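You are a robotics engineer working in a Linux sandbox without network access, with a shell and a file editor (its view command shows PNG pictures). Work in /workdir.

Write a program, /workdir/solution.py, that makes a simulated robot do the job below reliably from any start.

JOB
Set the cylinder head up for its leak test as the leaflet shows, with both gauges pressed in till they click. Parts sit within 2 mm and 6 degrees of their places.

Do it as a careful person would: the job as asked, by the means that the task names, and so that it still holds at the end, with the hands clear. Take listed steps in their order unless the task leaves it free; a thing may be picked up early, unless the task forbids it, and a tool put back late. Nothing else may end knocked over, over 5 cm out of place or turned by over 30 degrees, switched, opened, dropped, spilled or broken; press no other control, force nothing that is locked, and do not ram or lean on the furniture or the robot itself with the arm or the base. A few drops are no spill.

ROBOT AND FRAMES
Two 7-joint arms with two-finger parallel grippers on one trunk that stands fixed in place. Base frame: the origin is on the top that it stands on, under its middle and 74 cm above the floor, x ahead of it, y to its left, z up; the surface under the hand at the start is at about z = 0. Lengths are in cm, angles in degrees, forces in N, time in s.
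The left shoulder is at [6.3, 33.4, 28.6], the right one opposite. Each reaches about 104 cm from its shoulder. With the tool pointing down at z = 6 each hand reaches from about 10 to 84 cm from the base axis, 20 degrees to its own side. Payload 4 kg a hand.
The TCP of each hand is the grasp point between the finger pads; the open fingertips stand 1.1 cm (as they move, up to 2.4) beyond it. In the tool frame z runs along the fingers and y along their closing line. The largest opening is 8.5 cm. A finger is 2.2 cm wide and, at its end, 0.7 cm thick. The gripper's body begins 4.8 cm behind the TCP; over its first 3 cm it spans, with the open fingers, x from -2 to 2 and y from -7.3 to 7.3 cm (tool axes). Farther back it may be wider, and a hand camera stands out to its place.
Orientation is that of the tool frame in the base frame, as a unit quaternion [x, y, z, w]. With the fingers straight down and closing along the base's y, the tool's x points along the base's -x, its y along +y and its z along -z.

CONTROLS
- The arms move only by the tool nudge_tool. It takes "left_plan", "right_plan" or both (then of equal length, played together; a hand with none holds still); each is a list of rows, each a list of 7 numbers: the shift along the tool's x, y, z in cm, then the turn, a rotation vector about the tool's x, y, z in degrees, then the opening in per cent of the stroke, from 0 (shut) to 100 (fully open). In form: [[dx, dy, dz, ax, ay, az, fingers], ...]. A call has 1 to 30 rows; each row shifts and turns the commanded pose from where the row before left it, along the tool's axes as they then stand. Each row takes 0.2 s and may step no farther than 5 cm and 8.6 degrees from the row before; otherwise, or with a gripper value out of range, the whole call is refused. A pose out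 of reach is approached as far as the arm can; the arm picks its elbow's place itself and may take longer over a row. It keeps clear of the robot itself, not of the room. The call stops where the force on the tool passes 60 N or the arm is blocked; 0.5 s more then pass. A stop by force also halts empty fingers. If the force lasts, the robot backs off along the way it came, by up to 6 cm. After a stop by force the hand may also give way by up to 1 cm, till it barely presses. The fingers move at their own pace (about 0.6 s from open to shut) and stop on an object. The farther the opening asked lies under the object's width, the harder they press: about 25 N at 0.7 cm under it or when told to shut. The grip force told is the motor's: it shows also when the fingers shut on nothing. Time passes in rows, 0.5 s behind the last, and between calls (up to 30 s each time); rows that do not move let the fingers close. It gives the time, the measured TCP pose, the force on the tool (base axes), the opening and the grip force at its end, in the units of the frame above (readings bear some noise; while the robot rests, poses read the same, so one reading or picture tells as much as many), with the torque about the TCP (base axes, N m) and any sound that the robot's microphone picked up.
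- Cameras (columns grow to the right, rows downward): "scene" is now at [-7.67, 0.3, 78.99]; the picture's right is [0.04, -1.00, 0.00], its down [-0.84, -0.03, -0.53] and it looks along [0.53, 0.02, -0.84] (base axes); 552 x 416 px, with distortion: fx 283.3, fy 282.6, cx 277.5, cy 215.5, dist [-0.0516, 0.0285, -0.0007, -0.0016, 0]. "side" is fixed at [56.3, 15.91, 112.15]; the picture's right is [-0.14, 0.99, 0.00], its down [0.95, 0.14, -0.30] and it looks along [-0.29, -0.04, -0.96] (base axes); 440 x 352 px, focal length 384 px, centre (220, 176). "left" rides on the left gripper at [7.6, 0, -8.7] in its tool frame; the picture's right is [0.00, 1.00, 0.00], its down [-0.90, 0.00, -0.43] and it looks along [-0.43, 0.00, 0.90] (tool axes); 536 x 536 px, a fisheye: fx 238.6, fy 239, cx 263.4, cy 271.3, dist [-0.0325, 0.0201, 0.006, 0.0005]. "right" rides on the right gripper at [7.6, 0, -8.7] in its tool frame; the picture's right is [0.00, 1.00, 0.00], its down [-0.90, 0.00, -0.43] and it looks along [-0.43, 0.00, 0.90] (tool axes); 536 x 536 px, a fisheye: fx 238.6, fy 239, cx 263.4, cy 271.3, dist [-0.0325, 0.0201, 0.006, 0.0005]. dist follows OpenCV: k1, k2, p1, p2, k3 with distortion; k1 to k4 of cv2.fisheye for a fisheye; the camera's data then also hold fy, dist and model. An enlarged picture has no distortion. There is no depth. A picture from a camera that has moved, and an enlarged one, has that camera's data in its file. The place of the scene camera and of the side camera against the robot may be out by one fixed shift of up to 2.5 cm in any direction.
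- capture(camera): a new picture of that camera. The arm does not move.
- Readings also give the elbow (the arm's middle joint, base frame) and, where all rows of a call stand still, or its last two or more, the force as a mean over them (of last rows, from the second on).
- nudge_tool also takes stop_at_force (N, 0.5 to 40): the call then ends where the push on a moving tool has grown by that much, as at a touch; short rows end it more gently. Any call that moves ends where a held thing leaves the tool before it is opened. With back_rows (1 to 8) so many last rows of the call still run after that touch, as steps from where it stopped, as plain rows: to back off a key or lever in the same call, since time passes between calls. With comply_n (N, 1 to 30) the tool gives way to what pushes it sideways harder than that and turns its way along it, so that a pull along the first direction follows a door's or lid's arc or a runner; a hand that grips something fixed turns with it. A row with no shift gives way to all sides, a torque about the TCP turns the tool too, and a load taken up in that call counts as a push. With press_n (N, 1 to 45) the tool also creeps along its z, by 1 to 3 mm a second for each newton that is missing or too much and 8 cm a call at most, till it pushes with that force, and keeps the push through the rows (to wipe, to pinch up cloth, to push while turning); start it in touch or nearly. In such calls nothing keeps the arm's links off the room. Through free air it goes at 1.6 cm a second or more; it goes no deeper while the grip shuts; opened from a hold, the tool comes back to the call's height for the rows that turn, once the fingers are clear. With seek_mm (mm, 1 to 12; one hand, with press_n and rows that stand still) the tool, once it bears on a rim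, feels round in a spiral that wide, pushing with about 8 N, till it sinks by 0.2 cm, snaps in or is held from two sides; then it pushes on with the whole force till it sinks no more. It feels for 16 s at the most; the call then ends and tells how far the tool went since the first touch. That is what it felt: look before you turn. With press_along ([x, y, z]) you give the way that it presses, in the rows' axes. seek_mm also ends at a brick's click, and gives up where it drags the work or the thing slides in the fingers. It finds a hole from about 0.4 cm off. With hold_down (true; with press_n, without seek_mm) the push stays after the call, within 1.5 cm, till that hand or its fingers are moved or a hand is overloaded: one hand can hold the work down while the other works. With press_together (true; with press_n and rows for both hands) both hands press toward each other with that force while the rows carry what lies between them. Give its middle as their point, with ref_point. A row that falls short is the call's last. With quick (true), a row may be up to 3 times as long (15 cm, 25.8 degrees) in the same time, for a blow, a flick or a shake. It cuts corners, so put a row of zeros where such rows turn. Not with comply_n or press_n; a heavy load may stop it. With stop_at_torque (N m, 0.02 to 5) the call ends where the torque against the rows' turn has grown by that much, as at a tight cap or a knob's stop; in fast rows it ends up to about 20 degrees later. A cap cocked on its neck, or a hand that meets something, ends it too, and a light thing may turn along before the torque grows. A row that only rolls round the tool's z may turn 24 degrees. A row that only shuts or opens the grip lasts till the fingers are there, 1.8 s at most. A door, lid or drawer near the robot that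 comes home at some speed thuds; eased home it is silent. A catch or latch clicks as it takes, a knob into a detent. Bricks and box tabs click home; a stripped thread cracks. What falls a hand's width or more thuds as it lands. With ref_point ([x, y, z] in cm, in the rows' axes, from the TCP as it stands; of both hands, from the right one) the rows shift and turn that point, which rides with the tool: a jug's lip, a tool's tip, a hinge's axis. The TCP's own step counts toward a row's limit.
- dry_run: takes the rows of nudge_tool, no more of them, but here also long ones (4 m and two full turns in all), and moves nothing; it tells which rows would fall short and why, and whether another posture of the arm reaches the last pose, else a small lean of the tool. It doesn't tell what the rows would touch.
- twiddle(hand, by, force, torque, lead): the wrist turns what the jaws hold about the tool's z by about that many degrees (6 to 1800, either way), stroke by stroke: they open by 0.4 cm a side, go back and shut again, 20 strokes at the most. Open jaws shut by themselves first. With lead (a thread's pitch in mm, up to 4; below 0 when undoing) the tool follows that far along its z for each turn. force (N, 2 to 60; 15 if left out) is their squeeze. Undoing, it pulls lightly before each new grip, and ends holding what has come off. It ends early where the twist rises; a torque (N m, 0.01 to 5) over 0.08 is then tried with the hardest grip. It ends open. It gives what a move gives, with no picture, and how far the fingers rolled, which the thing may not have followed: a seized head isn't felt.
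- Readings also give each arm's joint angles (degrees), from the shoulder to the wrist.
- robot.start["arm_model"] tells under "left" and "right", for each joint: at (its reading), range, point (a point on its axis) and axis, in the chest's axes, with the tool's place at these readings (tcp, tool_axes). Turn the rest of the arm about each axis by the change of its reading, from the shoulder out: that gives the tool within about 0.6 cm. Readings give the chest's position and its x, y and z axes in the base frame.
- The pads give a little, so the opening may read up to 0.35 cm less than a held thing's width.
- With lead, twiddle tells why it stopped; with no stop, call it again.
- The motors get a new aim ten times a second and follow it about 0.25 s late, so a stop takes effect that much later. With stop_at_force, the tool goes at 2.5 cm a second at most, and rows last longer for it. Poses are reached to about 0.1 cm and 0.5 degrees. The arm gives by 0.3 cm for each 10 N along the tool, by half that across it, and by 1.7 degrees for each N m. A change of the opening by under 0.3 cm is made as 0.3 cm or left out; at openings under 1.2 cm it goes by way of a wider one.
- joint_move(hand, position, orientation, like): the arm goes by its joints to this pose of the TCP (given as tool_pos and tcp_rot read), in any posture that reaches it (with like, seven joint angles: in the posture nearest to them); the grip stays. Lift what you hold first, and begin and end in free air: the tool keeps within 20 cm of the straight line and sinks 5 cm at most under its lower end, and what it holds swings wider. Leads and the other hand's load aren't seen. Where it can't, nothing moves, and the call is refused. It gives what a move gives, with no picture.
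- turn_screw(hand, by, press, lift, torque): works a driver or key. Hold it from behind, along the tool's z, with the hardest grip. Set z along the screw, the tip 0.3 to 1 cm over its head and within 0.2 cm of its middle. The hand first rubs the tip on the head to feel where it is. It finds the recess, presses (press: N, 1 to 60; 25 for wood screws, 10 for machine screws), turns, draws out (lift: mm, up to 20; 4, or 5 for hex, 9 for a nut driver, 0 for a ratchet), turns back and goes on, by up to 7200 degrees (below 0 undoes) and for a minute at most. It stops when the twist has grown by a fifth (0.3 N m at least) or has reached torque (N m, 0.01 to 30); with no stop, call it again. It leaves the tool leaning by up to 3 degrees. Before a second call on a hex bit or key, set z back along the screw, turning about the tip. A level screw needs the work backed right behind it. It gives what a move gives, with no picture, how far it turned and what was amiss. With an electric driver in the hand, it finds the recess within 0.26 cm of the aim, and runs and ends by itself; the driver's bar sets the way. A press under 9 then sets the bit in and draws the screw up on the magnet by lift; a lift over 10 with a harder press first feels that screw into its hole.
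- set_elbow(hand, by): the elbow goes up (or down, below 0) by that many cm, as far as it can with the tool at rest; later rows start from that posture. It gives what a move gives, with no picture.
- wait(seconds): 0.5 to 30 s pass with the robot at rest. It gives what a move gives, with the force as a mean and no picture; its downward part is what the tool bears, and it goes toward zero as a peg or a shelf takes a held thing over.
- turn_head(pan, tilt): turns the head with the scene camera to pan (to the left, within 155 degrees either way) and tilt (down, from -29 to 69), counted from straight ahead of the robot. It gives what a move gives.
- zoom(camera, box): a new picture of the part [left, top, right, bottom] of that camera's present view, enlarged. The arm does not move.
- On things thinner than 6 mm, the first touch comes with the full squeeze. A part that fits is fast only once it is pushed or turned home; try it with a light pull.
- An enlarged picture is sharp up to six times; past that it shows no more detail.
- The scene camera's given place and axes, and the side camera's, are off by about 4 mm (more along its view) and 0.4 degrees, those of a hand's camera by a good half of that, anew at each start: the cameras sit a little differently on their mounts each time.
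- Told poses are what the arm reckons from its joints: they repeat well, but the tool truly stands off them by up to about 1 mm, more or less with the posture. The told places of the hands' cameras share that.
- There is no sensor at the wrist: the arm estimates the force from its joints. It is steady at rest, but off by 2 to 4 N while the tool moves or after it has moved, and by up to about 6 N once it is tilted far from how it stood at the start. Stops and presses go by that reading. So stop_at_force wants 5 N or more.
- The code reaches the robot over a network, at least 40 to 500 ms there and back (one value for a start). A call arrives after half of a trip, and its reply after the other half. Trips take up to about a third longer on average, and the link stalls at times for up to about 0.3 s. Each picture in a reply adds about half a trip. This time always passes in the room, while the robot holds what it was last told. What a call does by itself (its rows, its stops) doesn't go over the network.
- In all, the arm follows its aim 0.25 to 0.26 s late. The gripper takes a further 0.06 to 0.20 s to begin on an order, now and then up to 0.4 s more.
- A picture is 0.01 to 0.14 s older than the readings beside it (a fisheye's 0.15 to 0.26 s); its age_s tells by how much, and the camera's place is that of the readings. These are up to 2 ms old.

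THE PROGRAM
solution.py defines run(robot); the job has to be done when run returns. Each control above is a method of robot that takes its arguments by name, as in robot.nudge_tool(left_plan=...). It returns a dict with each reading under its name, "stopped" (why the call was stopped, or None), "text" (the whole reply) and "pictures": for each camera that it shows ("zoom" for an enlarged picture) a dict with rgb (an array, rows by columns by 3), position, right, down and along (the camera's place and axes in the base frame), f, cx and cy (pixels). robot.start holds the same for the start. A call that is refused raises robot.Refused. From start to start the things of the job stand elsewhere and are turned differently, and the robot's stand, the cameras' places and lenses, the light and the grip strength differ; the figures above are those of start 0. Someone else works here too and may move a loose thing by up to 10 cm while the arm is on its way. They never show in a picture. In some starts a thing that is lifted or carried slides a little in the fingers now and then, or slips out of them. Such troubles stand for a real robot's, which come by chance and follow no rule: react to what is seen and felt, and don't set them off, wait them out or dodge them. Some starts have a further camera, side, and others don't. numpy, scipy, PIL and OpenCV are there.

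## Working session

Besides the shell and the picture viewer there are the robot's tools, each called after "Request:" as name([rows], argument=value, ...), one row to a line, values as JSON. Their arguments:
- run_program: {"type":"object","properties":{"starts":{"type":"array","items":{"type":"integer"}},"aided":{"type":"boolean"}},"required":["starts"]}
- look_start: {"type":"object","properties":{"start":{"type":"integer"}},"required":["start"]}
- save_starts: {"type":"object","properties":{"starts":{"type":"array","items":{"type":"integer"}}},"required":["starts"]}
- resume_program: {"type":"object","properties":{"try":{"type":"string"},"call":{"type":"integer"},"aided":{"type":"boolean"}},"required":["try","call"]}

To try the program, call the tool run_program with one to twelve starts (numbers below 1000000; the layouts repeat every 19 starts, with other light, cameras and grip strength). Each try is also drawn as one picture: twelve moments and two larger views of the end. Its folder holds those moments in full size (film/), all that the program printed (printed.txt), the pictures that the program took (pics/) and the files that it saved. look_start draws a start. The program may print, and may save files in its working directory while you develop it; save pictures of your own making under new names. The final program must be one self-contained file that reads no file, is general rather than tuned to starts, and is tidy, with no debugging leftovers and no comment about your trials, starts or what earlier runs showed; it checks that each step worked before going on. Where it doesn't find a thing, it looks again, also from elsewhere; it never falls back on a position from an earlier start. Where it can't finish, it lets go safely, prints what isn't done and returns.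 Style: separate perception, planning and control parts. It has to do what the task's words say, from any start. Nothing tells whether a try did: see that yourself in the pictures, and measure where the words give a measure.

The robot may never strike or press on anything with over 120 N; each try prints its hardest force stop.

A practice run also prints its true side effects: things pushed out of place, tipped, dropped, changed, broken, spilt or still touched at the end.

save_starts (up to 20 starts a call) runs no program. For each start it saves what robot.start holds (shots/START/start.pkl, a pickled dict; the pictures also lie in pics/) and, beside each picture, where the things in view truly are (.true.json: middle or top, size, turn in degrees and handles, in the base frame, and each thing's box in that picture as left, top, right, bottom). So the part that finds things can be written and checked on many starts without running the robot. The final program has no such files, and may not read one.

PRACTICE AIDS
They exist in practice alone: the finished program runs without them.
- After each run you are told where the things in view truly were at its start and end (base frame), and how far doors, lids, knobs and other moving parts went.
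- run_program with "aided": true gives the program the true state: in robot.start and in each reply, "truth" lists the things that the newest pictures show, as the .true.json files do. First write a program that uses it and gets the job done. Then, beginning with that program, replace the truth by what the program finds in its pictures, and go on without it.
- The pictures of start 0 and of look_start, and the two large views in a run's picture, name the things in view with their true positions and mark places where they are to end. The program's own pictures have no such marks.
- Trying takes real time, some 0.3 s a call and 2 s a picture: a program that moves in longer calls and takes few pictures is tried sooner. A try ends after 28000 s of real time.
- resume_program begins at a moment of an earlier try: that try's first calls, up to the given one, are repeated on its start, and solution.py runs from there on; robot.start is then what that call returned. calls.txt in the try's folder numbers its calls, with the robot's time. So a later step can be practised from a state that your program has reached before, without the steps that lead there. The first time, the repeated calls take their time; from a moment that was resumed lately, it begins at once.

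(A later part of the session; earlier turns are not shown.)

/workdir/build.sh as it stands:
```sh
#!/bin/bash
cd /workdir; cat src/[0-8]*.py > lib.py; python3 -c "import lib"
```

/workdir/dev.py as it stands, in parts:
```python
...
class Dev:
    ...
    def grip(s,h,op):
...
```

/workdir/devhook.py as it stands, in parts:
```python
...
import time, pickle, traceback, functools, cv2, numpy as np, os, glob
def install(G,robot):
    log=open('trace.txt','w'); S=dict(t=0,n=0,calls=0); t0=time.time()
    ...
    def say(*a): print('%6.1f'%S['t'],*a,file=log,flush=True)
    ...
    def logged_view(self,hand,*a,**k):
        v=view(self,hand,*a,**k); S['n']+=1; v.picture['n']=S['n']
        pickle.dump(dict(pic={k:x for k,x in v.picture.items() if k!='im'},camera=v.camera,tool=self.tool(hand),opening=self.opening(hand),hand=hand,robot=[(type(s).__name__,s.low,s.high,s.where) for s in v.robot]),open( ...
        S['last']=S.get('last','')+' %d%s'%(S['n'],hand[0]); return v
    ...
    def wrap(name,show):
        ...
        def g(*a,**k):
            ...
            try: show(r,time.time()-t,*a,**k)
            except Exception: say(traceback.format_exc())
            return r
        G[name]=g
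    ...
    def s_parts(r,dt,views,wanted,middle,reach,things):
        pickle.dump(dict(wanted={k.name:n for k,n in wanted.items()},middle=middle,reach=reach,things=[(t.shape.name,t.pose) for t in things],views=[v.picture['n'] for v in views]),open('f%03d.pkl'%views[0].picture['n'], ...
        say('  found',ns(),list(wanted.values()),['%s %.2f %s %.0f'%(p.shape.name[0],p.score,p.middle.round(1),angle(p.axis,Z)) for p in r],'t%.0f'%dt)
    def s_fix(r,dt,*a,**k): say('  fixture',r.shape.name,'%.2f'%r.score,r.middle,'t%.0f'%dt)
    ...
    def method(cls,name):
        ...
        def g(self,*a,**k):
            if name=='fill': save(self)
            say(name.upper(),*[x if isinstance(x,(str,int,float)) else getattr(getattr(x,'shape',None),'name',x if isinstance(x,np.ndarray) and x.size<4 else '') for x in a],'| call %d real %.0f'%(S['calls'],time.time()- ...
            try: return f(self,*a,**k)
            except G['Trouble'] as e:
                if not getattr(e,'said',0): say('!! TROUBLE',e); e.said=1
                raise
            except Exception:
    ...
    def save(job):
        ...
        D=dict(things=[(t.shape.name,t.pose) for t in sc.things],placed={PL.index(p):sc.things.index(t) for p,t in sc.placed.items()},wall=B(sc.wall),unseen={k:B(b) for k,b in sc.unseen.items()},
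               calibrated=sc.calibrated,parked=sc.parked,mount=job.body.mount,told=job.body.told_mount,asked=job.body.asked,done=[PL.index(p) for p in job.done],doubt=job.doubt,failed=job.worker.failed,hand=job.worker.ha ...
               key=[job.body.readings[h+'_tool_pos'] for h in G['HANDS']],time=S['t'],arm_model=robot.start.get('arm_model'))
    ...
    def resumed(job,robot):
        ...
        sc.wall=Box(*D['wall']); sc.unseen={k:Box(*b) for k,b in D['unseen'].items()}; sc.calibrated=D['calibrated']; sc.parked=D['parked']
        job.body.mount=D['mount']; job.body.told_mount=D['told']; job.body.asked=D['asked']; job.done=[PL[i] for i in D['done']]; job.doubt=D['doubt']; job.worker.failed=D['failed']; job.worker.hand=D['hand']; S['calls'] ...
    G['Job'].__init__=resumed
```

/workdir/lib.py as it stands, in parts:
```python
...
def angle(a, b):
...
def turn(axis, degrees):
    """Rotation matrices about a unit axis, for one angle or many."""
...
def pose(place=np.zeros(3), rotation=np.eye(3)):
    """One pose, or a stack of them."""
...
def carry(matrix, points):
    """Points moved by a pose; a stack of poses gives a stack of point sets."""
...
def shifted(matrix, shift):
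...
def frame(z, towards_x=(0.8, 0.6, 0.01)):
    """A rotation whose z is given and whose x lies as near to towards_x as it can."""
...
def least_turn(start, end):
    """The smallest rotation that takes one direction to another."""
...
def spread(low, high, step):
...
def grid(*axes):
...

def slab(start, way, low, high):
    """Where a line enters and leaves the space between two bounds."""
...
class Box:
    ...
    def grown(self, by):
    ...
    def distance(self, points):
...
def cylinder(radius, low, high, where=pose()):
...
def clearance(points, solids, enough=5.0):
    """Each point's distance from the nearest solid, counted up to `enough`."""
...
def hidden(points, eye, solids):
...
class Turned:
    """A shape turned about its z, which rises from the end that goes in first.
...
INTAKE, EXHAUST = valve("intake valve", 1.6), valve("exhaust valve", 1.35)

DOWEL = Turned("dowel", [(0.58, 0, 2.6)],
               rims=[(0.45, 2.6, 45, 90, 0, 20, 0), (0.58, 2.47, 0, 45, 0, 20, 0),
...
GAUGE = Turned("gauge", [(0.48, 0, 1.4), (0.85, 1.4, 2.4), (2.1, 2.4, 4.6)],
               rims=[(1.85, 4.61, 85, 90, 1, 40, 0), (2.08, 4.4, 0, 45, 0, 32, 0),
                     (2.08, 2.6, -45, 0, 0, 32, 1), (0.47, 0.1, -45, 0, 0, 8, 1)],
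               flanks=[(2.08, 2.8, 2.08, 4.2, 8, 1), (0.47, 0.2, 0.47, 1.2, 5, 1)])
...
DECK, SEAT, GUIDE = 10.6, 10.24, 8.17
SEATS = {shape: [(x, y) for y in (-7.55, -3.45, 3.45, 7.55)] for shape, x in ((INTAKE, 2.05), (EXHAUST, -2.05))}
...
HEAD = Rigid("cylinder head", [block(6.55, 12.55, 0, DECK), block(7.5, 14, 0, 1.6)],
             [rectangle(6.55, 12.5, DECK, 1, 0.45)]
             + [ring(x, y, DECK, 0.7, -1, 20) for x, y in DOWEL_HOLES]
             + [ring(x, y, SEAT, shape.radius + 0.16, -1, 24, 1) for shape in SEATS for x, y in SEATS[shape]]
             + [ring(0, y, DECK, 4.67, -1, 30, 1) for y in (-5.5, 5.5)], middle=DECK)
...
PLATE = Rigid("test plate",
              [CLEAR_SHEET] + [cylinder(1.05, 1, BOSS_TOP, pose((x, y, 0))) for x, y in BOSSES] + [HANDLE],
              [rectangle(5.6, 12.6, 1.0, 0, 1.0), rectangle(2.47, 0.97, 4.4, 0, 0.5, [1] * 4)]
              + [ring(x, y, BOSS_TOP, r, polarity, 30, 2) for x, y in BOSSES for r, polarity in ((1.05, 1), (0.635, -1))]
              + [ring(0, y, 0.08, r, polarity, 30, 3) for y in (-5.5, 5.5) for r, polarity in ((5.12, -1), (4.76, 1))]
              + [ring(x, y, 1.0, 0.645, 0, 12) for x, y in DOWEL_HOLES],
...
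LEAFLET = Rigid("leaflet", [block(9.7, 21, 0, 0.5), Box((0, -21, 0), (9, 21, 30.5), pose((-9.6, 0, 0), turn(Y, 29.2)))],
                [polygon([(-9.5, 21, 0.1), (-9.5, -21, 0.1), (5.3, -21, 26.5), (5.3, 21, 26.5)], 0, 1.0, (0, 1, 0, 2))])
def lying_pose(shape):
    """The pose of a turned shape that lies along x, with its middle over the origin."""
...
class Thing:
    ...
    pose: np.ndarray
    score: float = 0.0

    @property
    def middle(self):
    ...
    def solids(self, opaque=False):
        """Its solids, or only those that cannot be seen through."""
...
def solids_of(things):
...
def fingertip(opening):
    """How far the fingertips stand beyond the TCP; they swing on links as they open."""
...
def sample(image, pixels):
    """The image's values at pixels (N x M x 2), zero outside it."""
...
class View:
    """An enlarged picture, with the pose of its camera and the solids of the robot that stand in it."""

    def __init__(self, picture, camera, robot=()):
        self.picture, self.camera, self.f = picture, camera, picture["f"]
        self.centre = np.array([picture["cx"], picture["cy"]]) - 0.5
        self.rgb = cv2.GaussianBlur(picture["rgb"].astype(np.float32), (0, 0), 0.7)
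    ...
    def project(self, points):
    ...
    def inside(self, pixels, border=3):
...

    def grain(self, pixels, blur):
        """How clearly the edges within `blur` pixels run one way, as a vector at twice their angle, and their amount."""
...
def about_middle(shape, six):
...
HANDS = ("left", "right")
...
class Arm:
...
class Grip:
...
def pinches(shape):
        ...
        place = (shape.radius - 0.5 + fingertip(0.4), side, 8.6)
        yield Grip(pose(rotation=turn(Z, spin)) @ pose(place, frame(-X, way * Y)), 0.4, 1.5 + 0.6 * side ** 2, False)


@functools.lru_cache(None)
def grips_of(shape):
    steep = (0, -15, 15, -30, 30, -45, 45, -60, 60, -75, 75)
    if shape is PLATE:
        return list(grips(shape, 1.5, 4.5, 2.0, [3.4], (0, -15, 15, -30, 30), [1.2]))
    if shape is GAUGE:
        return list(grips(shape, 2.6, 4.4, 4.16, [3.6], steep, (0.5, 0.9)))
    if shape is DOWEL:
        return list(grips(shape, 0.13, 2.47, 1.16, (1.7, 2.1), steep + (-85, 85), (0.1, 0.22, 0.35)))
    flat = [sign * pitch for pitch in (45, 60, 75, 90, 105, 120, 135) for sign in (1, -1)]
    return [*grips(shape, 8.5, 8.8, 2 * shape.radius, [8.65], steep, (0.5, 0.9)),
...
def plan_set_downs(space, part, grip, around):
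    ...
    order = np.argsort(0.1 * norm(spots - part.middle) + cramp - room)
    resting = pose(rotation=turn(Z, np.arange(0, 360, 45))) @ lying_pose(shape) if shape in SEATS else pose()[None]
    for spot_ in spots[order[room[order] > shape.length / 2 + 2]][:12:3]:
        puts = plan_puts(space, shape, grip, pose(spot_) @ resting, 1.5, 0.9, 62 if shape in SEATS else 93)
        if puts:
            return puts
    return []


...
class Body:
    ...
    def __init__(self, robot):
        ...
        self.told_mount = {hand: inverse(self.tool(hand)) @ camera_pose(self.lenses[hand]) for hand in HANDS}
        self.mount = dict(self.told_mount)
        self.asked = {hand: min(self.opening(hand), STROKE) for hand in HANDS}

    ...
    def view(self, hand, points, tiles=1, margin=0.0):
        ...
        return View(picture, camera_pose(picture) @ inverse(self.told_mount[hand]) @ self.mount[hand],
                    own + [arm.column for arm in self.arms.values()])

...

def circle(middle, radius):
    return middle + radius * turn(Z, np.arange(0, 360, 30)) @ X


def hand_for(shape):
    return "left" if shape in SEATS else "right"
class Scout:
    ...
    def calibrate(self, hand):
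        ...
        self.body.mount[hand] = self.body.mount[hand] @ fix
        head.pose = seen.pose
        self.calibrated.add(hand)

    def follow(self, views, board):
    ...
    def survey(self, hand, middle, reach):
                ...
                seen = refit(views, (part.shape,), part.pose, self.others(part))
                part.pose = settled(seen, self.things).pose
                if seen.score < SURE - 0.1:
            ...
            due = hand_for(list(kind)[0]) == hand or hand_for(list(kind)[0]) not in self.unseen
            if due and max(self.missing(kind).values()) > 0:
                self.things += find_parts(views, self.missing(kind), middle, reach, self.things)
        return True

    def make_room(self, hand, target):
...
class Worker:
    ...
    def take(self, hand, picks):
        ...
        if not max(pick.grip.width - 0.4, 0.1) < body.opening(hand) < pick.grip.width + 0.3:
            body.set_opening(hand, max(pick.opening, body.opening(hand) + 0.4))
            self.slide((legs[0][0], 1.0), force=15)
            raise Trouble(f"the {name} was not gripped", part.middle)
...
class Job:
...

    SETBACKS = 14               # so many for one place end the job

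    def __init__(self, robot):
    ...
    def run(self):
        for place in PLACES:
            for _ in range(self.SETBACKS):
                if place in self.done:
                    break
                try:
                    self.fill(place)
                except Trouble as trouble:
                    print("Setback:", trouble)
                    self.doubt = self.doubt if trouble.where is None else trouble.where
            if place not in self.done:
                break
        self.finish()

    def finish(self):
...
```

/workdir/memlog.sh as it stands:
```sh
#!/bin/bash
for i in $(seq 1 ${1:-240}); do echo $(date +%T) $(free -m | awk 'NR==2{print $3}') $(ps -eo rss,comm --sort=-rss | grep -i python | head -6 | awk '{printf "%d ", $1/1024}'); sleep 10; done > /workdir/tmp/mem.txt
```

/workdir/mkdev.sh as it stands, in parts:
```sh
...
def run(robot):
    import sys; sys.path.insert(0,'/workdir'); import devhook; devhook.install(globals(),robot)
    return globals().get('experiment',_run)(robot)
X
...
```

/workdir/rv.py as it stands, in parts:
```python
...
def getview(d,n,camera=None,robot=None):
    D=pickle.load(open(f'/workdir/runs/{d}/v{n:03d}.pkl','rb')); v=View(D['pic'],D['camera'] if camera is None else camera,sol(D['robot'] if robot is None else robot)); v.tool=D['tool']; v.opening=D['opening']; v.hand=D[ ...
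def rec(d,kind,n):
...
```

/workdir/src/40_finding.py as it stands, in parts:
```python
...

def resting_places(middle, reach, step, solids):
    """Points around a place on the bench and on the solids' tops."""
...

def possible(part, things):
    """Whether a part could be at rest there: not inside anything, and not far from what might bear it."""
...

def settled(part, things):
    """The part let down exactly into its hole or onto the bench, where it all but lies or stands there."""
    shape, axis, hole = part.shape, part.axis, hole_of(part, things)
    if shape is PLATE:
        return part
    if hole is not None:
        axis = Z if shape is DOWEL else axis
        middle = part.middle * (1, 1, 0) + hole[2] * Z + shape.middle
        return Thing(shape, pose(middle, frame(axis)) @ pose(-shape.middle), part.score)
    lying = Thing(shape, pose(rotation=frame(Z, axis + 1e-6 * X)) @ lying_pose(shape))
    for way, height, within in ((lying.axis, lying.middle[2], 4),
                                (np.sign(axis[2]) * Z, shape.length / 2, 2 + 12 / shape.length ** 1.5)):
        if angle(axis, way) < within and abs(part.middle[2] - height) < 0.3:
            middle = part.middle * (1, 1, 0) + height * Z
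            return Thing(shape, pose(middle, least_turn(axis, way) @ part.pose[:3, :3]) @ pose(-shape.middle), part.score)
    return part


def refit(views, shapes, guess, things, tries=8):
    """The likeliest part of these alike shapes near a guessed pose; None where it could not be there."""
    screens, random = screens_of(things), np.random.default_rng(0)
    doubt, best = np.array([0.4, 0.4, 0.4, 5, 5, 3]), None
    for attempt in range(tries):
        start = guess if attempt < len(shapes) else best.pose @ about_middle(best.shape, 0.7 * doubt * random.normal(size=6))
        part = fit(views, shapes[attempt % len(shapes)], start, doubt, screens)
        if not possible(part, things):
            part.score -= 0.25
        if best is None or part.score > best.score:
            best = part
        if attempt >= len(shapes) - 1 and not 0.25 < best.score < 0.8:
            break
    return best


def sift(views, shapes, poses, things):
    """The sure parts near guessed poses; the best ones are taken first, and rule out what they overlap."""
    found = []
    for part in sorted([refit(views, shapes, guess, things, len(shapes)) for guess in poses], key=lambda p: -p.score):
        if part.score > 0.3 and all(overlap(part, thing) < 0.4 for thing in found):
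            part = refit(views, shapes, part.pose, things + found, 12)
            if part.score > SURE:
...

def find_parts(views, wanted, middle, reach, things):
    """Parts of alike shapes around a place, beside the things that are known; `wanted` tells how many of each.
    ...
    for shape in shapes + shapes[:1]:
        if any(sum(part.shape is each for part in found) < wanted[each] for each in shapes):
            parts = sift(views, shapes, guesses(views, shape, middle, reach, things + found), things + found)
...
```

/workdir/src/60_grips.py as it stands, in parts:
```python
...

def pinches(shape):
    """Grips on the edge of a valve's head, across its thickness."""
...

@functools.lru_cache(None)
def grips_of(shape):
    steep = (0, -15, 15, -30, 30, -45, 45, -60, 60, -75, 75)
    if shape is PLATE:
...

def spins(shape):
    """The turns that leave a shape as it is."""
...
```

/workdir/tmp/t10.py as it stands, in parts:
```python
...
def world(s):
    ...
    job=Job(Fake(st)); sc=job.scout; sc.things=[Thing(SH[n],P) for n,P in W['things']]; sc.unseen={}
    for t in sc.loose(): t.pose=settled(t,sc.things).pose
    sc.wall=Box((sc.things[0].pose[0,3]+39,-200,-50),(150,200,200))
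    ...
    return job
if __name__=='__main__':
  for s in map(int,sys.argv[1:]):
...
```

```bash
cd /workdir; cat > tmp/t18.py <<'EOF'
import pickle,numpy as np
np.set_printoptions(precision=2,suppress=True,linewidth=200)
rows=pickle.load(open('tmp/R.pkl','rb'))
y=np.array([r[0] for r in rows])
for name,f in dict(
  red90=lambda a:np.percentile(a[:,0],90),
  a=lambda a:np.percentile(3*a[:,0]-2*a[:,2],80),
  b=lambda a:np.percentile(4*a[:,0]-3*a[:,2],80),
  c=lambda a:np.percentile(3*a[:,0]-2*a[:,2],90),
  d=lambda a:np.percentile(4*a[:,0]-3*a[:,2],70),
  e=lambda a:np.percentile(6*a[:,0]-5*a[:,2],70),
  f=lambda a:np.percentile(6*a[:,0]-5*a[:,2],80),
  g=lambda a:np.percentile(4*a[:,0]-3*a[:,2],60),
  ).items():
    v=np.array([f(np.vstack(r[4:6])) for r in rows]); print(name,np.sort(v[y])[:6],np.sort(v[~y])[-6:])
v=np.array([np.percentile(4*a[:,0]-3*a[:,2],70) for a in [np.vstack(r[4:6]) for r in rows]])
for i in np.argsort(v):
    if .2<v[i]<.55: print(rows[i][:4],'%.2f'%v[i])
EOF
python3 tmp/t18.py
```

```text
red90 [0.52 0.54 0.6  0.64 0.66 0.67] [0.61 0.61 0.64 0.64 0.66 0.67]
a [0.33 0.64 0.65 0.68 0.69 0.7 ] [0.49 0.51 0.53 0.54 0.59 0.8 ]
b [0.26 0.62 0.64 0.69 0.72 0.74] [0.46 0.47 0.52 0.53 0.59 0.85]
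c [0.41 0.71 0.72 0.73 0.81 0.84] [0.63 0.72 0.85 0.94 1.14 1.14]
d [0.23 0.36 0.55 0.59 0.59 0.63] [0.36 0.36 0.39 0.4  0.43 0.52]
e [0.09 0.28 0.51 0.57 0.58 0.61] [0.29 0.3  0.3  0.34 0.37 0.45]
f [0.11 0.57 0.66 0.71 0.72 0.77] [0.51 0.52 0.55 0.61 0.64 0.81]
g [0.14 0.2  0.48 0.5  0.55 0.57] [0.27 0.27 0.29 0.3  0.38 0.45]
(False, 1, np.float64(0.411992706787133), array([23.1 , 47.12,  4.85])) 0.20
(False, 16, np.float64(0.4826266665704889), array([37.96, 31.24,  4.9 ])) 0.20
(False, 13, np.float64(0.13224671580959763), array([22.33, 20.99,  4.8 ])) 0.21
(False, 1, np.float64(0.3530985997116271), array([29.43, 42.28,  4.86])) 0.21
(False, 3, np.float64(0.5519178905065878), array([27.08, 41.86,  4.84])) 0.21
(False, 2, np.float64(0.5331778468907117), array([24.85, 40.99,  4.84])) 0.22
(False, 4, np.float64(0.23349392793599472), array([24.76, 31.88,  4.78])) 0.22
(True, 13, np.float64(80.63414366405024), array([28.95, 17.4 ,  1.02])) 0.23
(False, 16, np.float64(1.7171278178005327), array([32.31, 25.69,  4.9 ])) 0.23
(False, 8, np.float64(0.3125602597424858), array([32.68, 27.12,  4.72])) 0.23
(False, 4, np.float64(0.217564503599759), array([30.27, 26.15,  4.79])) 0.23
(False, 17, np.float64(2.258231075562023), array([20.94, 26.36,  4.86])) 0.24
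(False, 8, np.float64(0.2573636504890334), array([26.97, 32.69,  4.71])) 0.24
(False, 0, np.float64(0.8043140098925227), array([31.04, 36.59,  4.84])) 0.25
(False, 9, np.float64(0.6457436358480825), array([24.75, 33.28,  4.85])) 0.26
(False, 11, np.float64(0.26827266588279575), array([27.1 , 31.34,  4.83])) 0.28
(False, 3, np.float64(0.359537947254657), array([21.09, 26.22,  4.83])) 0.29
(False, 3, np.float64(0.17544034500260036), array([27.1 , 31.41,  4.87])) 0.30
(False, 8, np.float64(0.3131674079161534), array([26.36, 22.25,  4.71])) 0.31
(False, 5, np.float64(0.4472743099420413), array([37.13, 31.4 ,  4.8 ])) 0.34
(False, 2, np.float64(0.23143990063659844), array([29.53, 34.53,  4.84])) 0.36
(False, 9, np.float64(82.21910185431881), array([31.38, 16.91,  0.74])) 0.36
(False, 0, np.float64(0.4294927837149633), array([31.02, 26.17,  4.85])) 0.36
(True, 4, np.float64(82.28489209729179), array([20.24, 35.33,  0.94])) 0.36
(False, 12, np.float64(0.46982509644316917), array([26.89, 31.05,  4.83])) 0.39
(False, 4, np.float64(83.23436817097986), array([19.37, 19.85,  0.73])) 0.40
(False, 2, np.float64(0.5336567421488709), array([22.5 , 30.82,  4.8 ])) 0.43
(False, 12, np.float64(0.10445812252537988), array([20.88, 25.85,  4.83])) 0.52
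```

```bash
cd /workdir; grep FINISH runs/017_*/trace.txt; cat > tmp/e1.py <<'EOF'
from sub import sub
sub('20','''    score: float = 0.0

''','''    score: float = 0.0          # how well the pictures bear it out
    margin: float = 1.0         # how much likelier its shape is than the one that looks like it

''')
sub('20','''DOWEL = Turned(''','''TWIN = {INTAKE: EXHAUST, EXHAUST: INTAKE}

DOWEL = Turned(''')
sub('30','''    """An enlarged picture, with the pose of its camera and the solids of the robot that stand in it."""

    def __init__(self, picture, camera, robot=()):
        self.picture, self.camera, self.f = picture, camera, picture["f"]
''','''    """An enlarged picture, with its camera's pose, the solids of the robot in it and the colour of bare metal."""

    def __init__(self, picture, camera, robot=(), metal=200.0):
        self.picture, self.camera, self.metal, self.f = picture, camera, metal, picture["f"]
''')
sub('30','''    def grain(self, pixels, blur):''','''    def colours(self, points, screens=()):
        """The colours of those points that show."""
        pixels = self.project(points)
        shown = self.inside(pixels) & ~hidden(points, self.camera[:3, 3], self.robot + list(screens))
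        return sample(self.rgb, pixels[None])[0, shown]

    def grain(self, pixels, blur):''')
sub('40','''def resting_places(''','''def deck_colour(views, head):
    points = carry(head.pose, grid([-5.8, 5.8], spread(-10, 10, 2), [DECK]))
    return np.median(np.vstack([view.colours(points) for view in views]), 0)


def resting_places(''')
s=open('src/40_finding.py').read()
a=s.index('def possible(part'); b=s.index('def settled(')
s=s[:a]+'''def is_taken(part, things):
    """Whether another part is already known to be there."""
    return any(overlap(part, thing) > 0.4 for thing in things if isinstance(thing.shape, Turned))


def is_borne(part, things):
    """Whether a part could be at rest there: not inside a fixture, and not far from what might bear it."""
    skin = carry(part.pose, skin_of(part.shape, 0.6))
    fixed = [thing for thing in things if isinstance(thing.shape, Rigid) and thing.shape is not LEAFLET]
    lowest = skin[:, 2].min()
    ports = [cylinder(1.5, 5, DECK, thing.pose @ pose((x, y, 0)))
             for thing in fixed if thing.shape is HEAD for seats in SEATS.values() for x, y in seats]
    in_hole = hole_of(part, things) is not None or clearance(part.pose[:3, 3], ports) < 0
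    nearest = clearance(skin, solids_of(fixed), 2).min()
    leaflet = clearance(skin, solids_of(thing for thing in things if thing.shape is LEAFLET), 2)
    return lowest > -0.5 and np.median(leaflet) > 1.0 and (in_hole or nearest > -0.5 and min(lowest, nearest) < 0.7)


'''+s[b:]
a=s.index('def settled('); b=s.index('def find_parts(')
s=s[:a]+'''def settled(part, things):
    """The part's pose let down exactly into its hole or onto the bench, where it all but lies or stands there."""
    shape, axis, hole = part.shape, part.axis, hole_of(part, things)
    if shape is PLATE:
        return part.pose
    if hole is not None:
        middle = part.middle * (1, 1, 0) + hole[2] * Z + shape.middle
        return pose(middle, frame(Z if shape is DOWEL else axis)) @ pose(-shape.middle)
    lying = Thing(shape, pose(rotation=frame(Z, axis + 1e-6 * X)) @ lying_pose(shape))
    for way, height, within in ((lying.axis, lying.middle[2], 4),
                                (np.sign(axis[2]) * Z, shape.length / 2, 2 + 12 / shape.length ** 1.5)):
        if angle(axis, way) < within and abs(part.middle[2] - height) < 0.3:
            middle = part.middle * (1, 1, 0) + height * Z
            return pose(middle, least_turn(axis, way) @ part.pose[:3, :3]) @ pose(-shape.middle)
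    return part.pose


def shine(views, part, screens):
    """From 1 for a valve of bright steel to -1 for a blued one."""
    points = carry(part.pose, np.vstack([np.linspace(0.6 * Z, 8.2 * Z, 16), circle(8.8 * Z, 0.8)]))
    screens = screens + [part.solids()[-1].grown(-0.03)]
    warmth = np.concatenate([view.colours(points, screens) / view.metal @ (4, 0, -3) for view in views])
    return np.clip((np.percentile(warmth, 70) - 0.45) / 0.3, -1, 1) if len(warmth) else 0.0


def refit(views, shapes, guess, things, tries=8):
    """The likeliest part of these alike shapes near a guessed pose."""
    screens, random = screens_of(things), np.random.default_rng(0)
    doubt, found = np.array([0.4, 0.4, 0.4, 5, 5, 3]), []
    for attempt in range(tries):
        shape = shapes[attempt % len(shapes)]
        if attempt >= len(shapes):
            if not 0.25 < best_of(found).score < 0.8:
                break
            guess = best_of(found).pose @ about_middle(shape, 0.7 * doubt * random.normal(size=6))
        part = fit(views, shape, guess, doubt, screens)
        part.score -= 0.25 * (not is_borne(part, things)) + is_taken(part, things)
        found.append(part)
    if len(shapes) == 1:
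        return best_of(found)
    intake, exhaust = (best_of(part for part in found if part.shape is shape) for shape in (INTAKE, EXHAUST))
    lead = intake.score - exhaust.score + 0.12 * shine(views, best_of(found), screens)
    return replace(intake if lead > 0 else exhaust, score=best_of(found).score, margin=abs(lead))


def sift(views, shapes, poses, things):
    """The sure parts near guessed poses; the best ones are taken first, and rule out what they overlap."""
    found = []
    for part in sorted([refit(views, shapes, guess, things, len(shapes)) for guess in poses], key=lambda p: -p.score):
        if part.score > 0.3 and not is_taken(part, found):
            part = refit(views, shapes, part.pose, things + found, 12)
            if part.score > SURE:
                found.append(replace(part, pose=settled(part, things)))
    return found


'''+s[b:]
open('src/40_finding.py','w').write(s)
sub('40','''        if any(sum(part.shape is each for part in found) < wanted[each] for each in shapes):''','''        if len(found) < sum(wanted.values()):''')
sub('80','''def circle(middle, radius):
    return middle + radius * turn(Z, np.arange(0, 360, 30)) @ X


''','')
sub('10','''def slab(''','''def circle(middle, radius):
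    return middle + radius * turn(Z, np.arange(0, 360, 30)) @ X


def slab(''')
sub('80','part.pose = settled(seen, self.things).pose','part.pose = settled(seen, self.things)')
sub('80','''            if due and max(self.missing(kind).values()) > 0:
                self.things += find_parts(views, self.missing(kind), middle, reach, self.things)
        return True
''','''            if due and sum(self.missing(kind).values()) > 0:
                self.things += find_parts(views, self.missing(kind), middle, reach, self.things)
        self.sort_valves()
        return True

    def sort_valves(self):
        """Where there are too many valves of one kind and too few of the other, takes the least sure for that."""
        for shape, twin in TWIN.items():
            while self.missing(KINDS[0])[shape] < 0 < self.missing(KINDS[0])[twin]:
                part = min(self.loose(shape), key=lambda part: part.margin)
                part.shape, part.margin = twin, -part.margin
''')
sub('80','''        head.pose = seen.pose
''','''        head.pose = seen.pose
        self.body.metal[hand] = deck_colour(views, head)
''')
sub('70','''        self.mount = dict(self.told_mount)
''','''        self.mount, self.metal = dict(self.told_mount), dict.fromkeys(HANDS, 200.0)
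''')
sub('70','''own + [arm.column for arm in self.arms.values()])''','''own + [arm.column for arm in self.arms.values()], self.metal[hand])''')
sub('85','''            body.set_opening(hand, max(pick.opening, body.opening(hand) + 0.4))
''','''            if part.shape in TWIN and pick.grip.firm and abs(body.opening(hand) - 2 * TWIN[part.shape].radius) < 0.15:
                part.shape, part.margin = TWIN[part.shape], 1.0
            body.set_opening(hand, max(pick.opening, body.opening(hand) + 0.4))
''')
# grips
sub('60','''        yield Grip(pose(rotation=turn(Z, spin)) @ pose(place, frame(-X, way * Y)), 0.4, 1.5 + 0.6 * side ** 2, False)
''','''        yield Grip(pose(rotation=turn(Z, spin)) @ pose(place, frame(-X, way * Y)), 0.4, 1.5 + 0.6 * side ** 2, False)


def end_grips(shape):
    """Grips on both ends of a dowel."""
    for side, bite in grid((0, -0.5, 0.5, -0.85, 0.85), (0.35, 0.15)):
        place = (fingertip(shape.length) - bite, side, shape.length / 2)
        yield Grip(pose(place, frame(-X, Y)), shape.length, 1.0 + side ** 2 - bite, False)
''')
sub('60','''        return list(grips(shape, 2.6, 4.4, 4.16, [3.6], steep, (0.5, 0.9)))
    if shape is DOWEL:
        return list(grips(shape, 0.13, 2.47, 1.16, (1.7, 2.1), steep + (-85, 85), (0.1, 0.22, 0.35)))
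''','''        return [*grips(shape, 2.6, 4.4, 4.16, [3.6], steep, (0.5, 0.9)),
                *grips(shape, 2.6, 4.4, 4.16, [3.4], (90, -90, 120, -120, 135, -135, 150, -150), [0.7], firm=False)]
    if shape is DOWEL:
        return [*grips(shape, 0.13, 2.47, 1.16, (1.7, 2.1), steep + (-85, 85), (0.1, 0.22, 0.35)), *end_grips(shape)]
''')
sub('60','''    resting = pose(rotation=turn(Z, np.arange(0, 360, 45))) @ lying_pose(shape) if shape in SEATS else pose()[None]
    for spot_ in spots[order[room[order] > shape.length / 2 + 2]][:12:3]:
        puts = plan_puts(space, shape, grip, pose(spot_) @ resting, 1.5, 0.9, 62 if shape in SEATS else 93)
        if puts:
            return puts
    return []
''','''    stands = grip.firm and shape not in SEATS
    resting = pose()[None] if stands else pose(rotation=turn(Z, np.arange(0, 360, 45))) @ lying_pose(shape)
    for spot_ in spots[order[room[order] > shape.length / 2 + 2]][:12:3]:
        puts = plan_puts(space, shape, grip, pose(spot_) @ resting, 1.5, 0.9, 93 if stands else 62)
        if puts:
            return puts
    return []
''')
EOF
python3 tmp/e1.py; sed -i 's/t.pose=settled(t,sc.things).pose/t.pose=settled(t,sc.things)/' tmp/t10.py; ./build.sh
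cat > tmp/mc.py <<'EOF'
# Monte Carlo: can a dropped part be taken?
import sys; sys.path.insert(0,'/workdir'); sys.path.insert(0,'/workdir/tmp')
from t10 import *
np.set_printoptions(precision=1,suppress=True)
def case(kind,seed):
    rnd=np.random.default_rng(seed); s=int(rnd.integers(19))
    job=world(s); sc=job.scout; head=sc.things[0]
    shape={'d':DOWEL,'g':GAUGE,'G':GAUGE,'v':[INTAKE,EXHAUST][seed%2]}[kind]
    places=[p for p in PLACES if p.shape is shape]; place=places[-1]
    for p in PLACES[:PLACES.index(place)+1]:
        L=sc.loose(p.shape); part=L[rnd.integers(len(L))] if L else Thing(p.shape,shifted(head.pose,[0,20,0]))
        if not L: sc.things.append(part)
        if p is not place: part.pose=sc.home(p); sc.placed[p]=part
    a,b=part.middle.copy(),sc.home(place)[:3,3]; S=solids_of(sc.others(part))+[x.column for x in job.body.arms.values()]+[MAST]
    while 1:
        c=(a+rnd.random()*(b-a)+rnd.normal(size=3)*5)*(1,1,0)
        base=pose(4.6*Z,turn(X,180)) if kind=='G' else lying_pose(shape)
        z=0
        for t in sc.things[:3]:
            if t.shape is not LEAFLET and t.solids()[0].distance(c+.5*Z)<-.3: z=t.shape.middle[2]
        if z>5 and shape is GAUGE: z+=1
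        P=pose(c+z*Z,turn(Z,rnd.uniform(0,360)))@base
        if clearance(carry(P,skin_of(shape,.3))+.03*Z,S).min()>-.01: break
    part.pose=P
    return job,place,part,s
if __name__=='__main__':
  for seed in range(int(sys.argv[2]),int(sys.argv[3])):
    job,place,part,s=case(sys.argv[1],seed); sc=job.scout; out=[]; t0=time.time(); m=part.middle-sc.things[0].pose[:3,3]
    for h in HANDS: sc.park(h)
    for k in range(4):
        try: hand,picks,direct=job.choose(place)
        except Trouble: out.append('FAIL%s'%part.middle); break
        p=picks[0]; out.append(('' if hand==hand_for(place.shape) else 'OTHER')+('' if direct else 'aside ')+desc(p))
        if direct: break
        p.part.pose=job.worker.set_downs(sc.space(hand,[p.part]),p.part,p.grip)[0].home
    print(seed,'L%d'%s,m,*out,'t%.0f'%(time.time()-t0),flush=True)
EOF
export OMP_NUM_THREADS=1; (timeout 500 python3 tmp/mc.py d 0 30 > tmp/o1 2>&1 &  timeout 500 python3 tmp/mc.py v 0 30 > tmp/o2 2>&1; wait); cat tmp/o1 tmp/o2
```

```text
runs/017_start0/trace.txt:3796.4 FINISH | call 1720 real 10526
runs/017_start1/trace.txt:1846.8 FINISH | call 995 real 1412
runs/017_start2/trace.txt:1171.7 FINISH | call 607 real 944
runs/017_start3/trace.txt:1024.5 FINISH | call 607 real 941
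0 L16 [-5.8  9.7 11.2] d90:-75/6.0 t5
1 L8 [ -1.9 -17.4   0.6] OTHERaside d90:90/6.4 d90:85/6.2 t17
2 L15 [ 1.8 -1.3 11.2] d90:85/6.2 t5
3 L15 [  6.1 -15.5   0.6] aside d90:90/5.2 d90:85/6.7 t18
4 L13 [ -5.5 -11.4  11.2] d90:85/6.1 t4
5 L12 [ -0.1 -17.8   0.6] aside d90:90/3.5 d90:85/6.2 t23
6 L8 [-4.8 16.   0.6] d90:85/6.8 t5
7 L17 [-9.4 -7.9  0.6] aside d90:90/4.5 d90:85/6.3 t17
8 L13 [-2.3  1.2 11.2] d90:85/6.3 t5
9 L8 [-14.3  -2.9   0.6] d90:85/7.2 t5
10 L14 [-2.8 -3.5 11.2] d90:85/6.3 t5
11 L2 [-10.1 -35.    0.6] aside d90:90/5.0 d90:85/6.5 t22
12 L11 [-10.2 -13.6   0.6] OTHERaside d90:90/4.1 d90:85/6.3 t27
13 L17 [-2.7 -5.3 11.2] d90:85/6.0 t5
14 L2 [ 9.3 -2.4  0.6] d90:85/6.8 t6
15 L17 [-7.  21.2  0.6] FAIL[15.4 26.2  0.6] t9
16 L10 [-5.3 -7.6 11.2] d90:85/6.5 t4
17 L14 [-14.6 -13.2   0.6] d90:-85/6.9 t5
18 L16 [ 1.3  8.7 11.2] d90:85/6.4 t5
19 L11 [-11.4  -8.8   0.6] aside d90:90/3.7 d90:85/6.2 t27
20 L16 [-14.8 -12.8   0.6] d90:85/6.8 t5
21 L5 [-0.3  5.6 11.2] d90:85/6.5 t5
22 L14 [-1.5  0.9 11.2] d90:85/6.5 t5
23 L0 [-12.3   6.2   0.6] aside d90:90/3.1 d90:85/6.6 t16
24 L7 [-5.5  0.9 11.2] d90:85/6.0 t5
25 L9 [  1.6 -16.4   0.6] d90:85/6.6 t5
26 L16 [-4.9  0.2 11.2] d90:85/6.5 t4
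27 L0 [-4.4  8.5 11.2] d90:85/6.2 t5
28 L12 [  4.  -15.2   0.6] aside d90:90/5.2 d90:85/6.2 t22
29 L17 [ -5.7 -11.5  11.2] d90:85/6.4 t4
0 L16 [ 0.1 22.5  4.4] aside i81:s-90/4.5 i81:-75/3.8 t12
1 L8 [-0.9 24.6  4.2] e83:-60/3.3 t6
2 L15 [ 3.5  7.4 11.6] i81:-60/3.0 t6
3 L15 [ 7.  29.8  4.2] e83:-60/3.2 t6
4 L13 [ 5.2 -0.2 11.6] i81:-75/3.2 t5
5 L12 [-1.2 26.3  4.2] e83:-45/3.3 t5
6 L8 [-0.4 25.2  4.4] i81:-60/3.9 t3
7 L17 [ 0.7 22.2  4.2] aside e83:p90/3.2 e83:-60/3.9 t15
8 L13 [-0.1  2.7 11.6] i81:-60/3.2 t5
9 L8 [-2.3 15.2  0.8] aside e83:p90/4.4 e83:-60/3.6 t17
10 L14 [ 3.2 11.2 11.6] i81:-60/2.7 t8
11 L2 [-5.3 30.4  4.2] e83:-45/3.2 t7
12 L11 [-1.4 28.9  4.4] aside i81:p90/3.2 i81:-75/3.4 t16
13 L17 [ 3.4 49.3  0.8] e83:75/3.9 t7
14 L2 [-14.3  11.3   1. ] i81:30/5.8 t4
15 L17 [-6.4 16.1  0.8] OTHERe83:-60/7.4 t9
16 L10 [ 9.5 38.4  1. ] i81:75/4.1 t6
17 L14 [-0.  21.9  4.2] e83:-60/3.4 t7
18 L16 [ 1.3 35.8  4.4] aside i81:s-75/3.2 i81:-75/3.8 t13
19 L11 [ 3.9 10.1 11.4] e83:-60/3.4 t7
20 L16 [ 1.3 25.8  4.4] aside i81:s90/4.6 i81:-60/3.7 t18
21 L5 [ 2.2 11.  11.4] e83:-60/3.5 t8
22 L14 [-0.1  7.  11.6] i81:-60/3.8 t7
23 L0 [-12.5  16.8   0.8] e83:-45/5.0 t6
24 L7 [ 5.2  5.1 11.6] i81:-60/3.5 t7
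25 L9 [11.1 45.7  0.8] e83:-60/3.7 t7
26 L16 [ 7.4 31.4  4.4] aside i81:s-75/2.9 i81:-75/3.8 t12
27 L0 [-2.8  8.3 11.4] e83:-75/4.7 t6
28 L12 [-1.  11.9 11.6] i81:-45/3.2 t6
29 L17 [-1.  30.2  4.2] e83:-45/3.9 t6
```

```bash
cd /workdir; export OMP_NUM_THREADS=1; (timeout 500 python3 tmp/mc.py g 0 16 > tmp/o1 2>&1 &  timeout 500 python3 tmp/mc.py G 0 12 > tmp/o2 2>&1; wait); cat tmp/o1 tmp/o2
```

```text
0 L16 [ 5.8  6.9 13.7] g90:60/3.0 t6
1 L8 [ -2.7 -10.4  13.7] FAIL[ 24.7 -10.3  13.7] t5
2 L15 [-3.7 -5.  13.7] g90:60/5.1 t2
3 L15 [-14.4 -26.4   2.1] g90:-60/4.8 t4
4 L13 [-11.5 -17.4   2.1] OTHERg90:-75/4.7 t6
5 L12 [ -9.3 -41.2   2.1] aside g90:135/3.1 g90:45/3.2 t10
6 L8 [-11.  -26.6   2.1] aside g90:135/3.7 g90:-75/5.6 t8
7 L17 [ -9.  -19.2   2.1] g90:-45/4.1 t3
8 L13 [-12.4  -9.4   2.1] aside g90:90/3.6 g90:-60/3.4 t11
9 L8 [-4.2  4.7 13.7] g90:60/4.6 t3
10 L14 [-5.4 -3.8 13.7] g90:75/5.8 t2
11 L2 [ 4.8  0.6 13.7] FAIL[32.4 10.5 13.7] t5
12 L11 [ -5.6 -11.9  13.7] g90:30/2.7 t8
13 L17 [-10.6   0.9   2.1] FAIL[11.8  5.9  2.1] t6
14 L2 [ -1.4 -11.3  13.7] g90:-60/3.4 t4
15 L17 [ 9.4 -1.5  2.1] g90:75/4.6 t3
0 L16 [ 5.8  6.9 13.9] aside g180:135/4.6 g90:-75/6.5 t8
1 L8 [  1.1 -10.4  13.9] aside g180:120/4.3 g90:75/4.7 t9
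2 L15 [-3.7 -5.  13.9] aside g180:120/5.9 g90:45/2.5 t12
3 L15 [-14.4 -26.4   2.3] aside g180:-135/5.0 g90:-45/2.2 t11
4 L13 [-11.5 -17.4   2.3] aside g180:-135/5.5 g90:75/5.8 t7
5 L12 [  3.2 -17.5   2.3] aside g180:150/6.3 g90:-60/2.8 t8
6 L8 [-11.  -26.6   2.3] aside g180:-135/5.0 g90:-60/4.4 t8
7 L17 [-0.3  6.4 13.9] aside g180:-120/5.5 g90:-75/4.9 t8
8 L13 [-1.9 -8.9 13.9] FAIL[25.6 -9.  13.9] t8
9 L8 [-4.2  4.7 13.9] aside g180:135/5.7 g90:-75/5.6 t8
10 L14 [-5.4 -3.8 13.9] aside g180:135/5.4 g90:45/2.6 t12
11 L2 [ 3.4 -4.2 13.9] FAIL[31.   5.7 13.9] t5
```

```bash
cd /workdir; cat > tmp/e1.py <<'EOF'
from sub import sub
s=open('src/60_grips.py').read()
a=s.index('def pinches('); b=s.index('@functools.lru_cache(None)\ndef grips_of')
s=s[:a]+'''def pinches(shape, bite, sides):
    """Grips from the side on the two end faces of a turned shape's widest section."""
    radius, low, high = shape.sections[-1]
    for way, side, spin in grid((1, -1), either_way(sides), (0, 7.5)):
        place = (radius - bite + fingertip(high - low), side, (low + high) / 2)
        tool = pose(rotation=turn(Z, spin)) @ pose(place, frame(-X, way * Y))
        yield Grip(tool, high - low, 1.5 + 0.6 * side ** 2, firm=False)


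def either_way(values):
    return sorted({sign * value for value in values for sign in (1, -1)}, key=abs)


'''+s[b:]
a=s.index('    steep = (0, -15'); b=s.index('def spins(')
s=s[:a]+'''    steep, flat = either_way(range(0, 76, 15)), either_way(range(45, 136, 15))
    if shape is PLATE:
        return list(grips(shape, 1.5, 4.5, 2.0, [3.4], either_way((0, 15, 30)), [1.2]))
    if shape is GAUGE:
        return [*grips(shape, 2.6, 4.4, 4.16, [3.6], steep, (0.5, 0.9)), *pinches(shape, 1.1, (0, 0.7)),
                *grips(shape, 2.6, 4.4, 4.16, [3.4], either_way((90, 120, 135, 150)), [0.7], firm=False)]
    if shape is DOWEL:
        return [*grips(shape, 0.13, 2.47, 1.16, (1.7, 2.1), steep + [-85, 85], (0.1, 0.22, 0.35)),
                *pinches(shape, 0.9, (0, 0.5, 0.85))]
    return [*grips(shape, 8.5, 8.8, 2 * shape.radius, [8.65], steep, (0.5, 0.9)),
            *grips(shape, 0.5, 7.3, 0.53, (6.6, 5.5, 4.2, 2.8), flat, [0.4], firm=False),
            *pinches(shape, 0.5, (0, 0.6, 1.0, 1.35))]


'''+s[b:]
open('src/60_grips.py','w').write(s)
sub('85','''    SETBACKS = 14               # so many for one place end the job
''','''    MOVES, PATIENCE = 16, 7000      # the most moves for one place, and the most seconds for the whole job
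''')
sub('85','''        for place in PLACES:
            for _ in range(self.SETBACKS):
                if place in self.done:
                    break
                try:
                    self.fill(place)
                except Trouble as trouble:
                    print("Setback:", trouble)
                    self.doubt = self.doubt if trouble.where is None else trouble.where
            if place not in self.done:
                break
        self.finish()
''','''        for place in PLACES:
            for _ in range(self.MOVES):
                if place in self.done or self.body.readings["time"] > self.PATIENCE:
                    break
                try:
                    self.fill(place)
                except Trouble as trouble:
                    print("Setback:", trouble)
                    self.doubt = self.doubt if trouble.where is None else trouble.where
            if place not in self.done:
                break
        self.finish()
''')
EOF
python3 tmp/e1.py; python3 - <<'EOF'
s=open('/workdir/devhook.py').read()
s=s.replace("""            if name=='fill': save(self)
""","""            if name=='fill': save(self)
            if name in('fill','survey') and not S.get('fin') and (time.time()-t0>G.get('LIMIT',2400) or S.get('same',0)>=G.get('SAME',3)): say('DEV STOP'); raise Stop()
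            if name=='finish': S['fin']=1
""")
s=s.replace("""say('!! TROUBLE',e); e.said=1
""","""say('!! TROUBLE',e); e.said=1; S['same']=S.get('same',0)+1 if S.get('text')==str(e) else 1; S['text']=str(e)
""")
s=s.replace("""            except Exception:
                say(traceback""","""            except Stop: raise
            except Exception:
                say(traceback""")
s=s.replace("def install(G,robot):","class Stop(Exception): pass\ndef install(G,robot):")
s=s.replace("mount=job.body.mount,","mount=job.body.mount,metal=job.body.metal,").replace("job.body.mount=D['mount'];","job.body.mount=D['mount']; job.body.metal=D.get('metal',job.body.metal);")
s=s.replace("camera=v.camera,tool=","camera=v.camera,metal=v.metal,tool=")
s=s.replace("['%s %.2f %s %.0f'%(p.shape.name[0],p.score,p.middle.round(1),angle(p.axis,Z))","['%s %.2f/%.2f %s %.0f'%(p.shape.name[0],p.score,p.margin,p.middle.round(1),angle(p.axis,Z))")
open('/workdir/devhook.py','w').write(s)
s=open('/workdir/mkdev.sh').read()
s=s.replace("    return globals().get('experiment',_run)(robot)","    try: return globals().get('experiment',_run)(robot)\n    except devhook.Stop: print('DEV STOP')")
open('/workdir/mkdev.sh','w').write(s)
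s=open('/workdir/rv.py').read()
s=s.replace("else robot)); v.tool","else robot),D.get('metal',200.)); v.tool")
open('/workdir/rv.py','w').write(s)
EOF
./mkdev.sh; export OMP_NUM_THREADS=1; (for s in 1 11 13; do python3 tmp/mc.py g $s $((s+1)); done > tmp/o1 2>&1 & python3 tmp/mc.py d 5 8 > tmp/o2 2>&1; wait); cat tmp/o1 tmp/o2; cat > tmp/t19.py <<'EOF'
from rv import *
import sys
d=sys.argv[1]
hv=[getview(d,n) for n in (8,9,10,11)]
for n in sys.argv[2:]:
    R=rec(d,'f',int(n)); m=deck_colour(hv,R['things'][0]); print(m)
    for v in R['views']: v.metal=m
    t=time.time(); r=find_parts(R['views'],{SH[k]:n for k,n in R['wanted'].items()},R['middle'],R['reach'],R['things'])
    print(['%s %.2f/%.2f %s'%(p.shape.name[0],p.score,p.margin,p.middle.round(1)) for p in r],time.time()-t)
EOF
python3 tmp/t19.py 017_start0 12 & python3 tmp/t19.py 017_start2 12; wait
```

```text
1 L8 [ -2.7 -10.4  13.7] aside g90:90/2.9 g90:75/4.7 t11
11 L2 [ 4.8  0.6 13.7] aside g90:90/3.0 g90:75/5.4 t9
13 L17 [-10.6   0.9   2.1] aside g90:90/4.2 g90:75/4.2 t10
5 L12 [ -0.1 -17.8   0.6] aside d90:90/4.6 d90:85/6.2 t26
6 L8 [-4.8 16.   0.6] d90:85/6.8 t5
7 L17 [-9.4 -7.9  0.6] aside d90:90/5.4 d90:85/6.3 t20
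[200.57 189.59 190.77]
['e 0.88/0.57 [31.  36.5  4.8]', 'e 0.83/0.49 [31.1 26.1  4.8]', 'i 0.80/0.55 [37.  36.6  4.8]', 'e 0.83/0.58 [37.  41.7  4.8]', 'e 0.86/0.33 [42.5 33.3  0.8]', 'i 0.85/0.38 [35.4 21.7  2.7]', 'i 0.74/0.17 [26.6 40.6  1. ]', 'i 0.72/0.11 [25.2 32.   1. ]'] 16.439056634902954
[205.33 211.57 217.62]
['i 0.84/0.59 [28.4 29.5  4.8]', 'e 0.84/0.52 [29.5 34.6  4.8]', 'e 0.84/0.55 [24.9 41.   4.8]', 'i 0.82/0.55 [23.7 35.9  4.8]', 'e 0.82/0.50 [22.6 30.9  4.8]', 'i 0.76/0.49 [30.7 39.6  4.8]', 'e 0.84/0.33 [31.3 50.7  0.8]', 'i 0.71/0.16 [23.  49.6  3.4]'] 19.321854829788208
```

```bash
cd /workdir; nohup ./memlog.sh >/dev/null 2>&1 &
```

```text
(no output)
```

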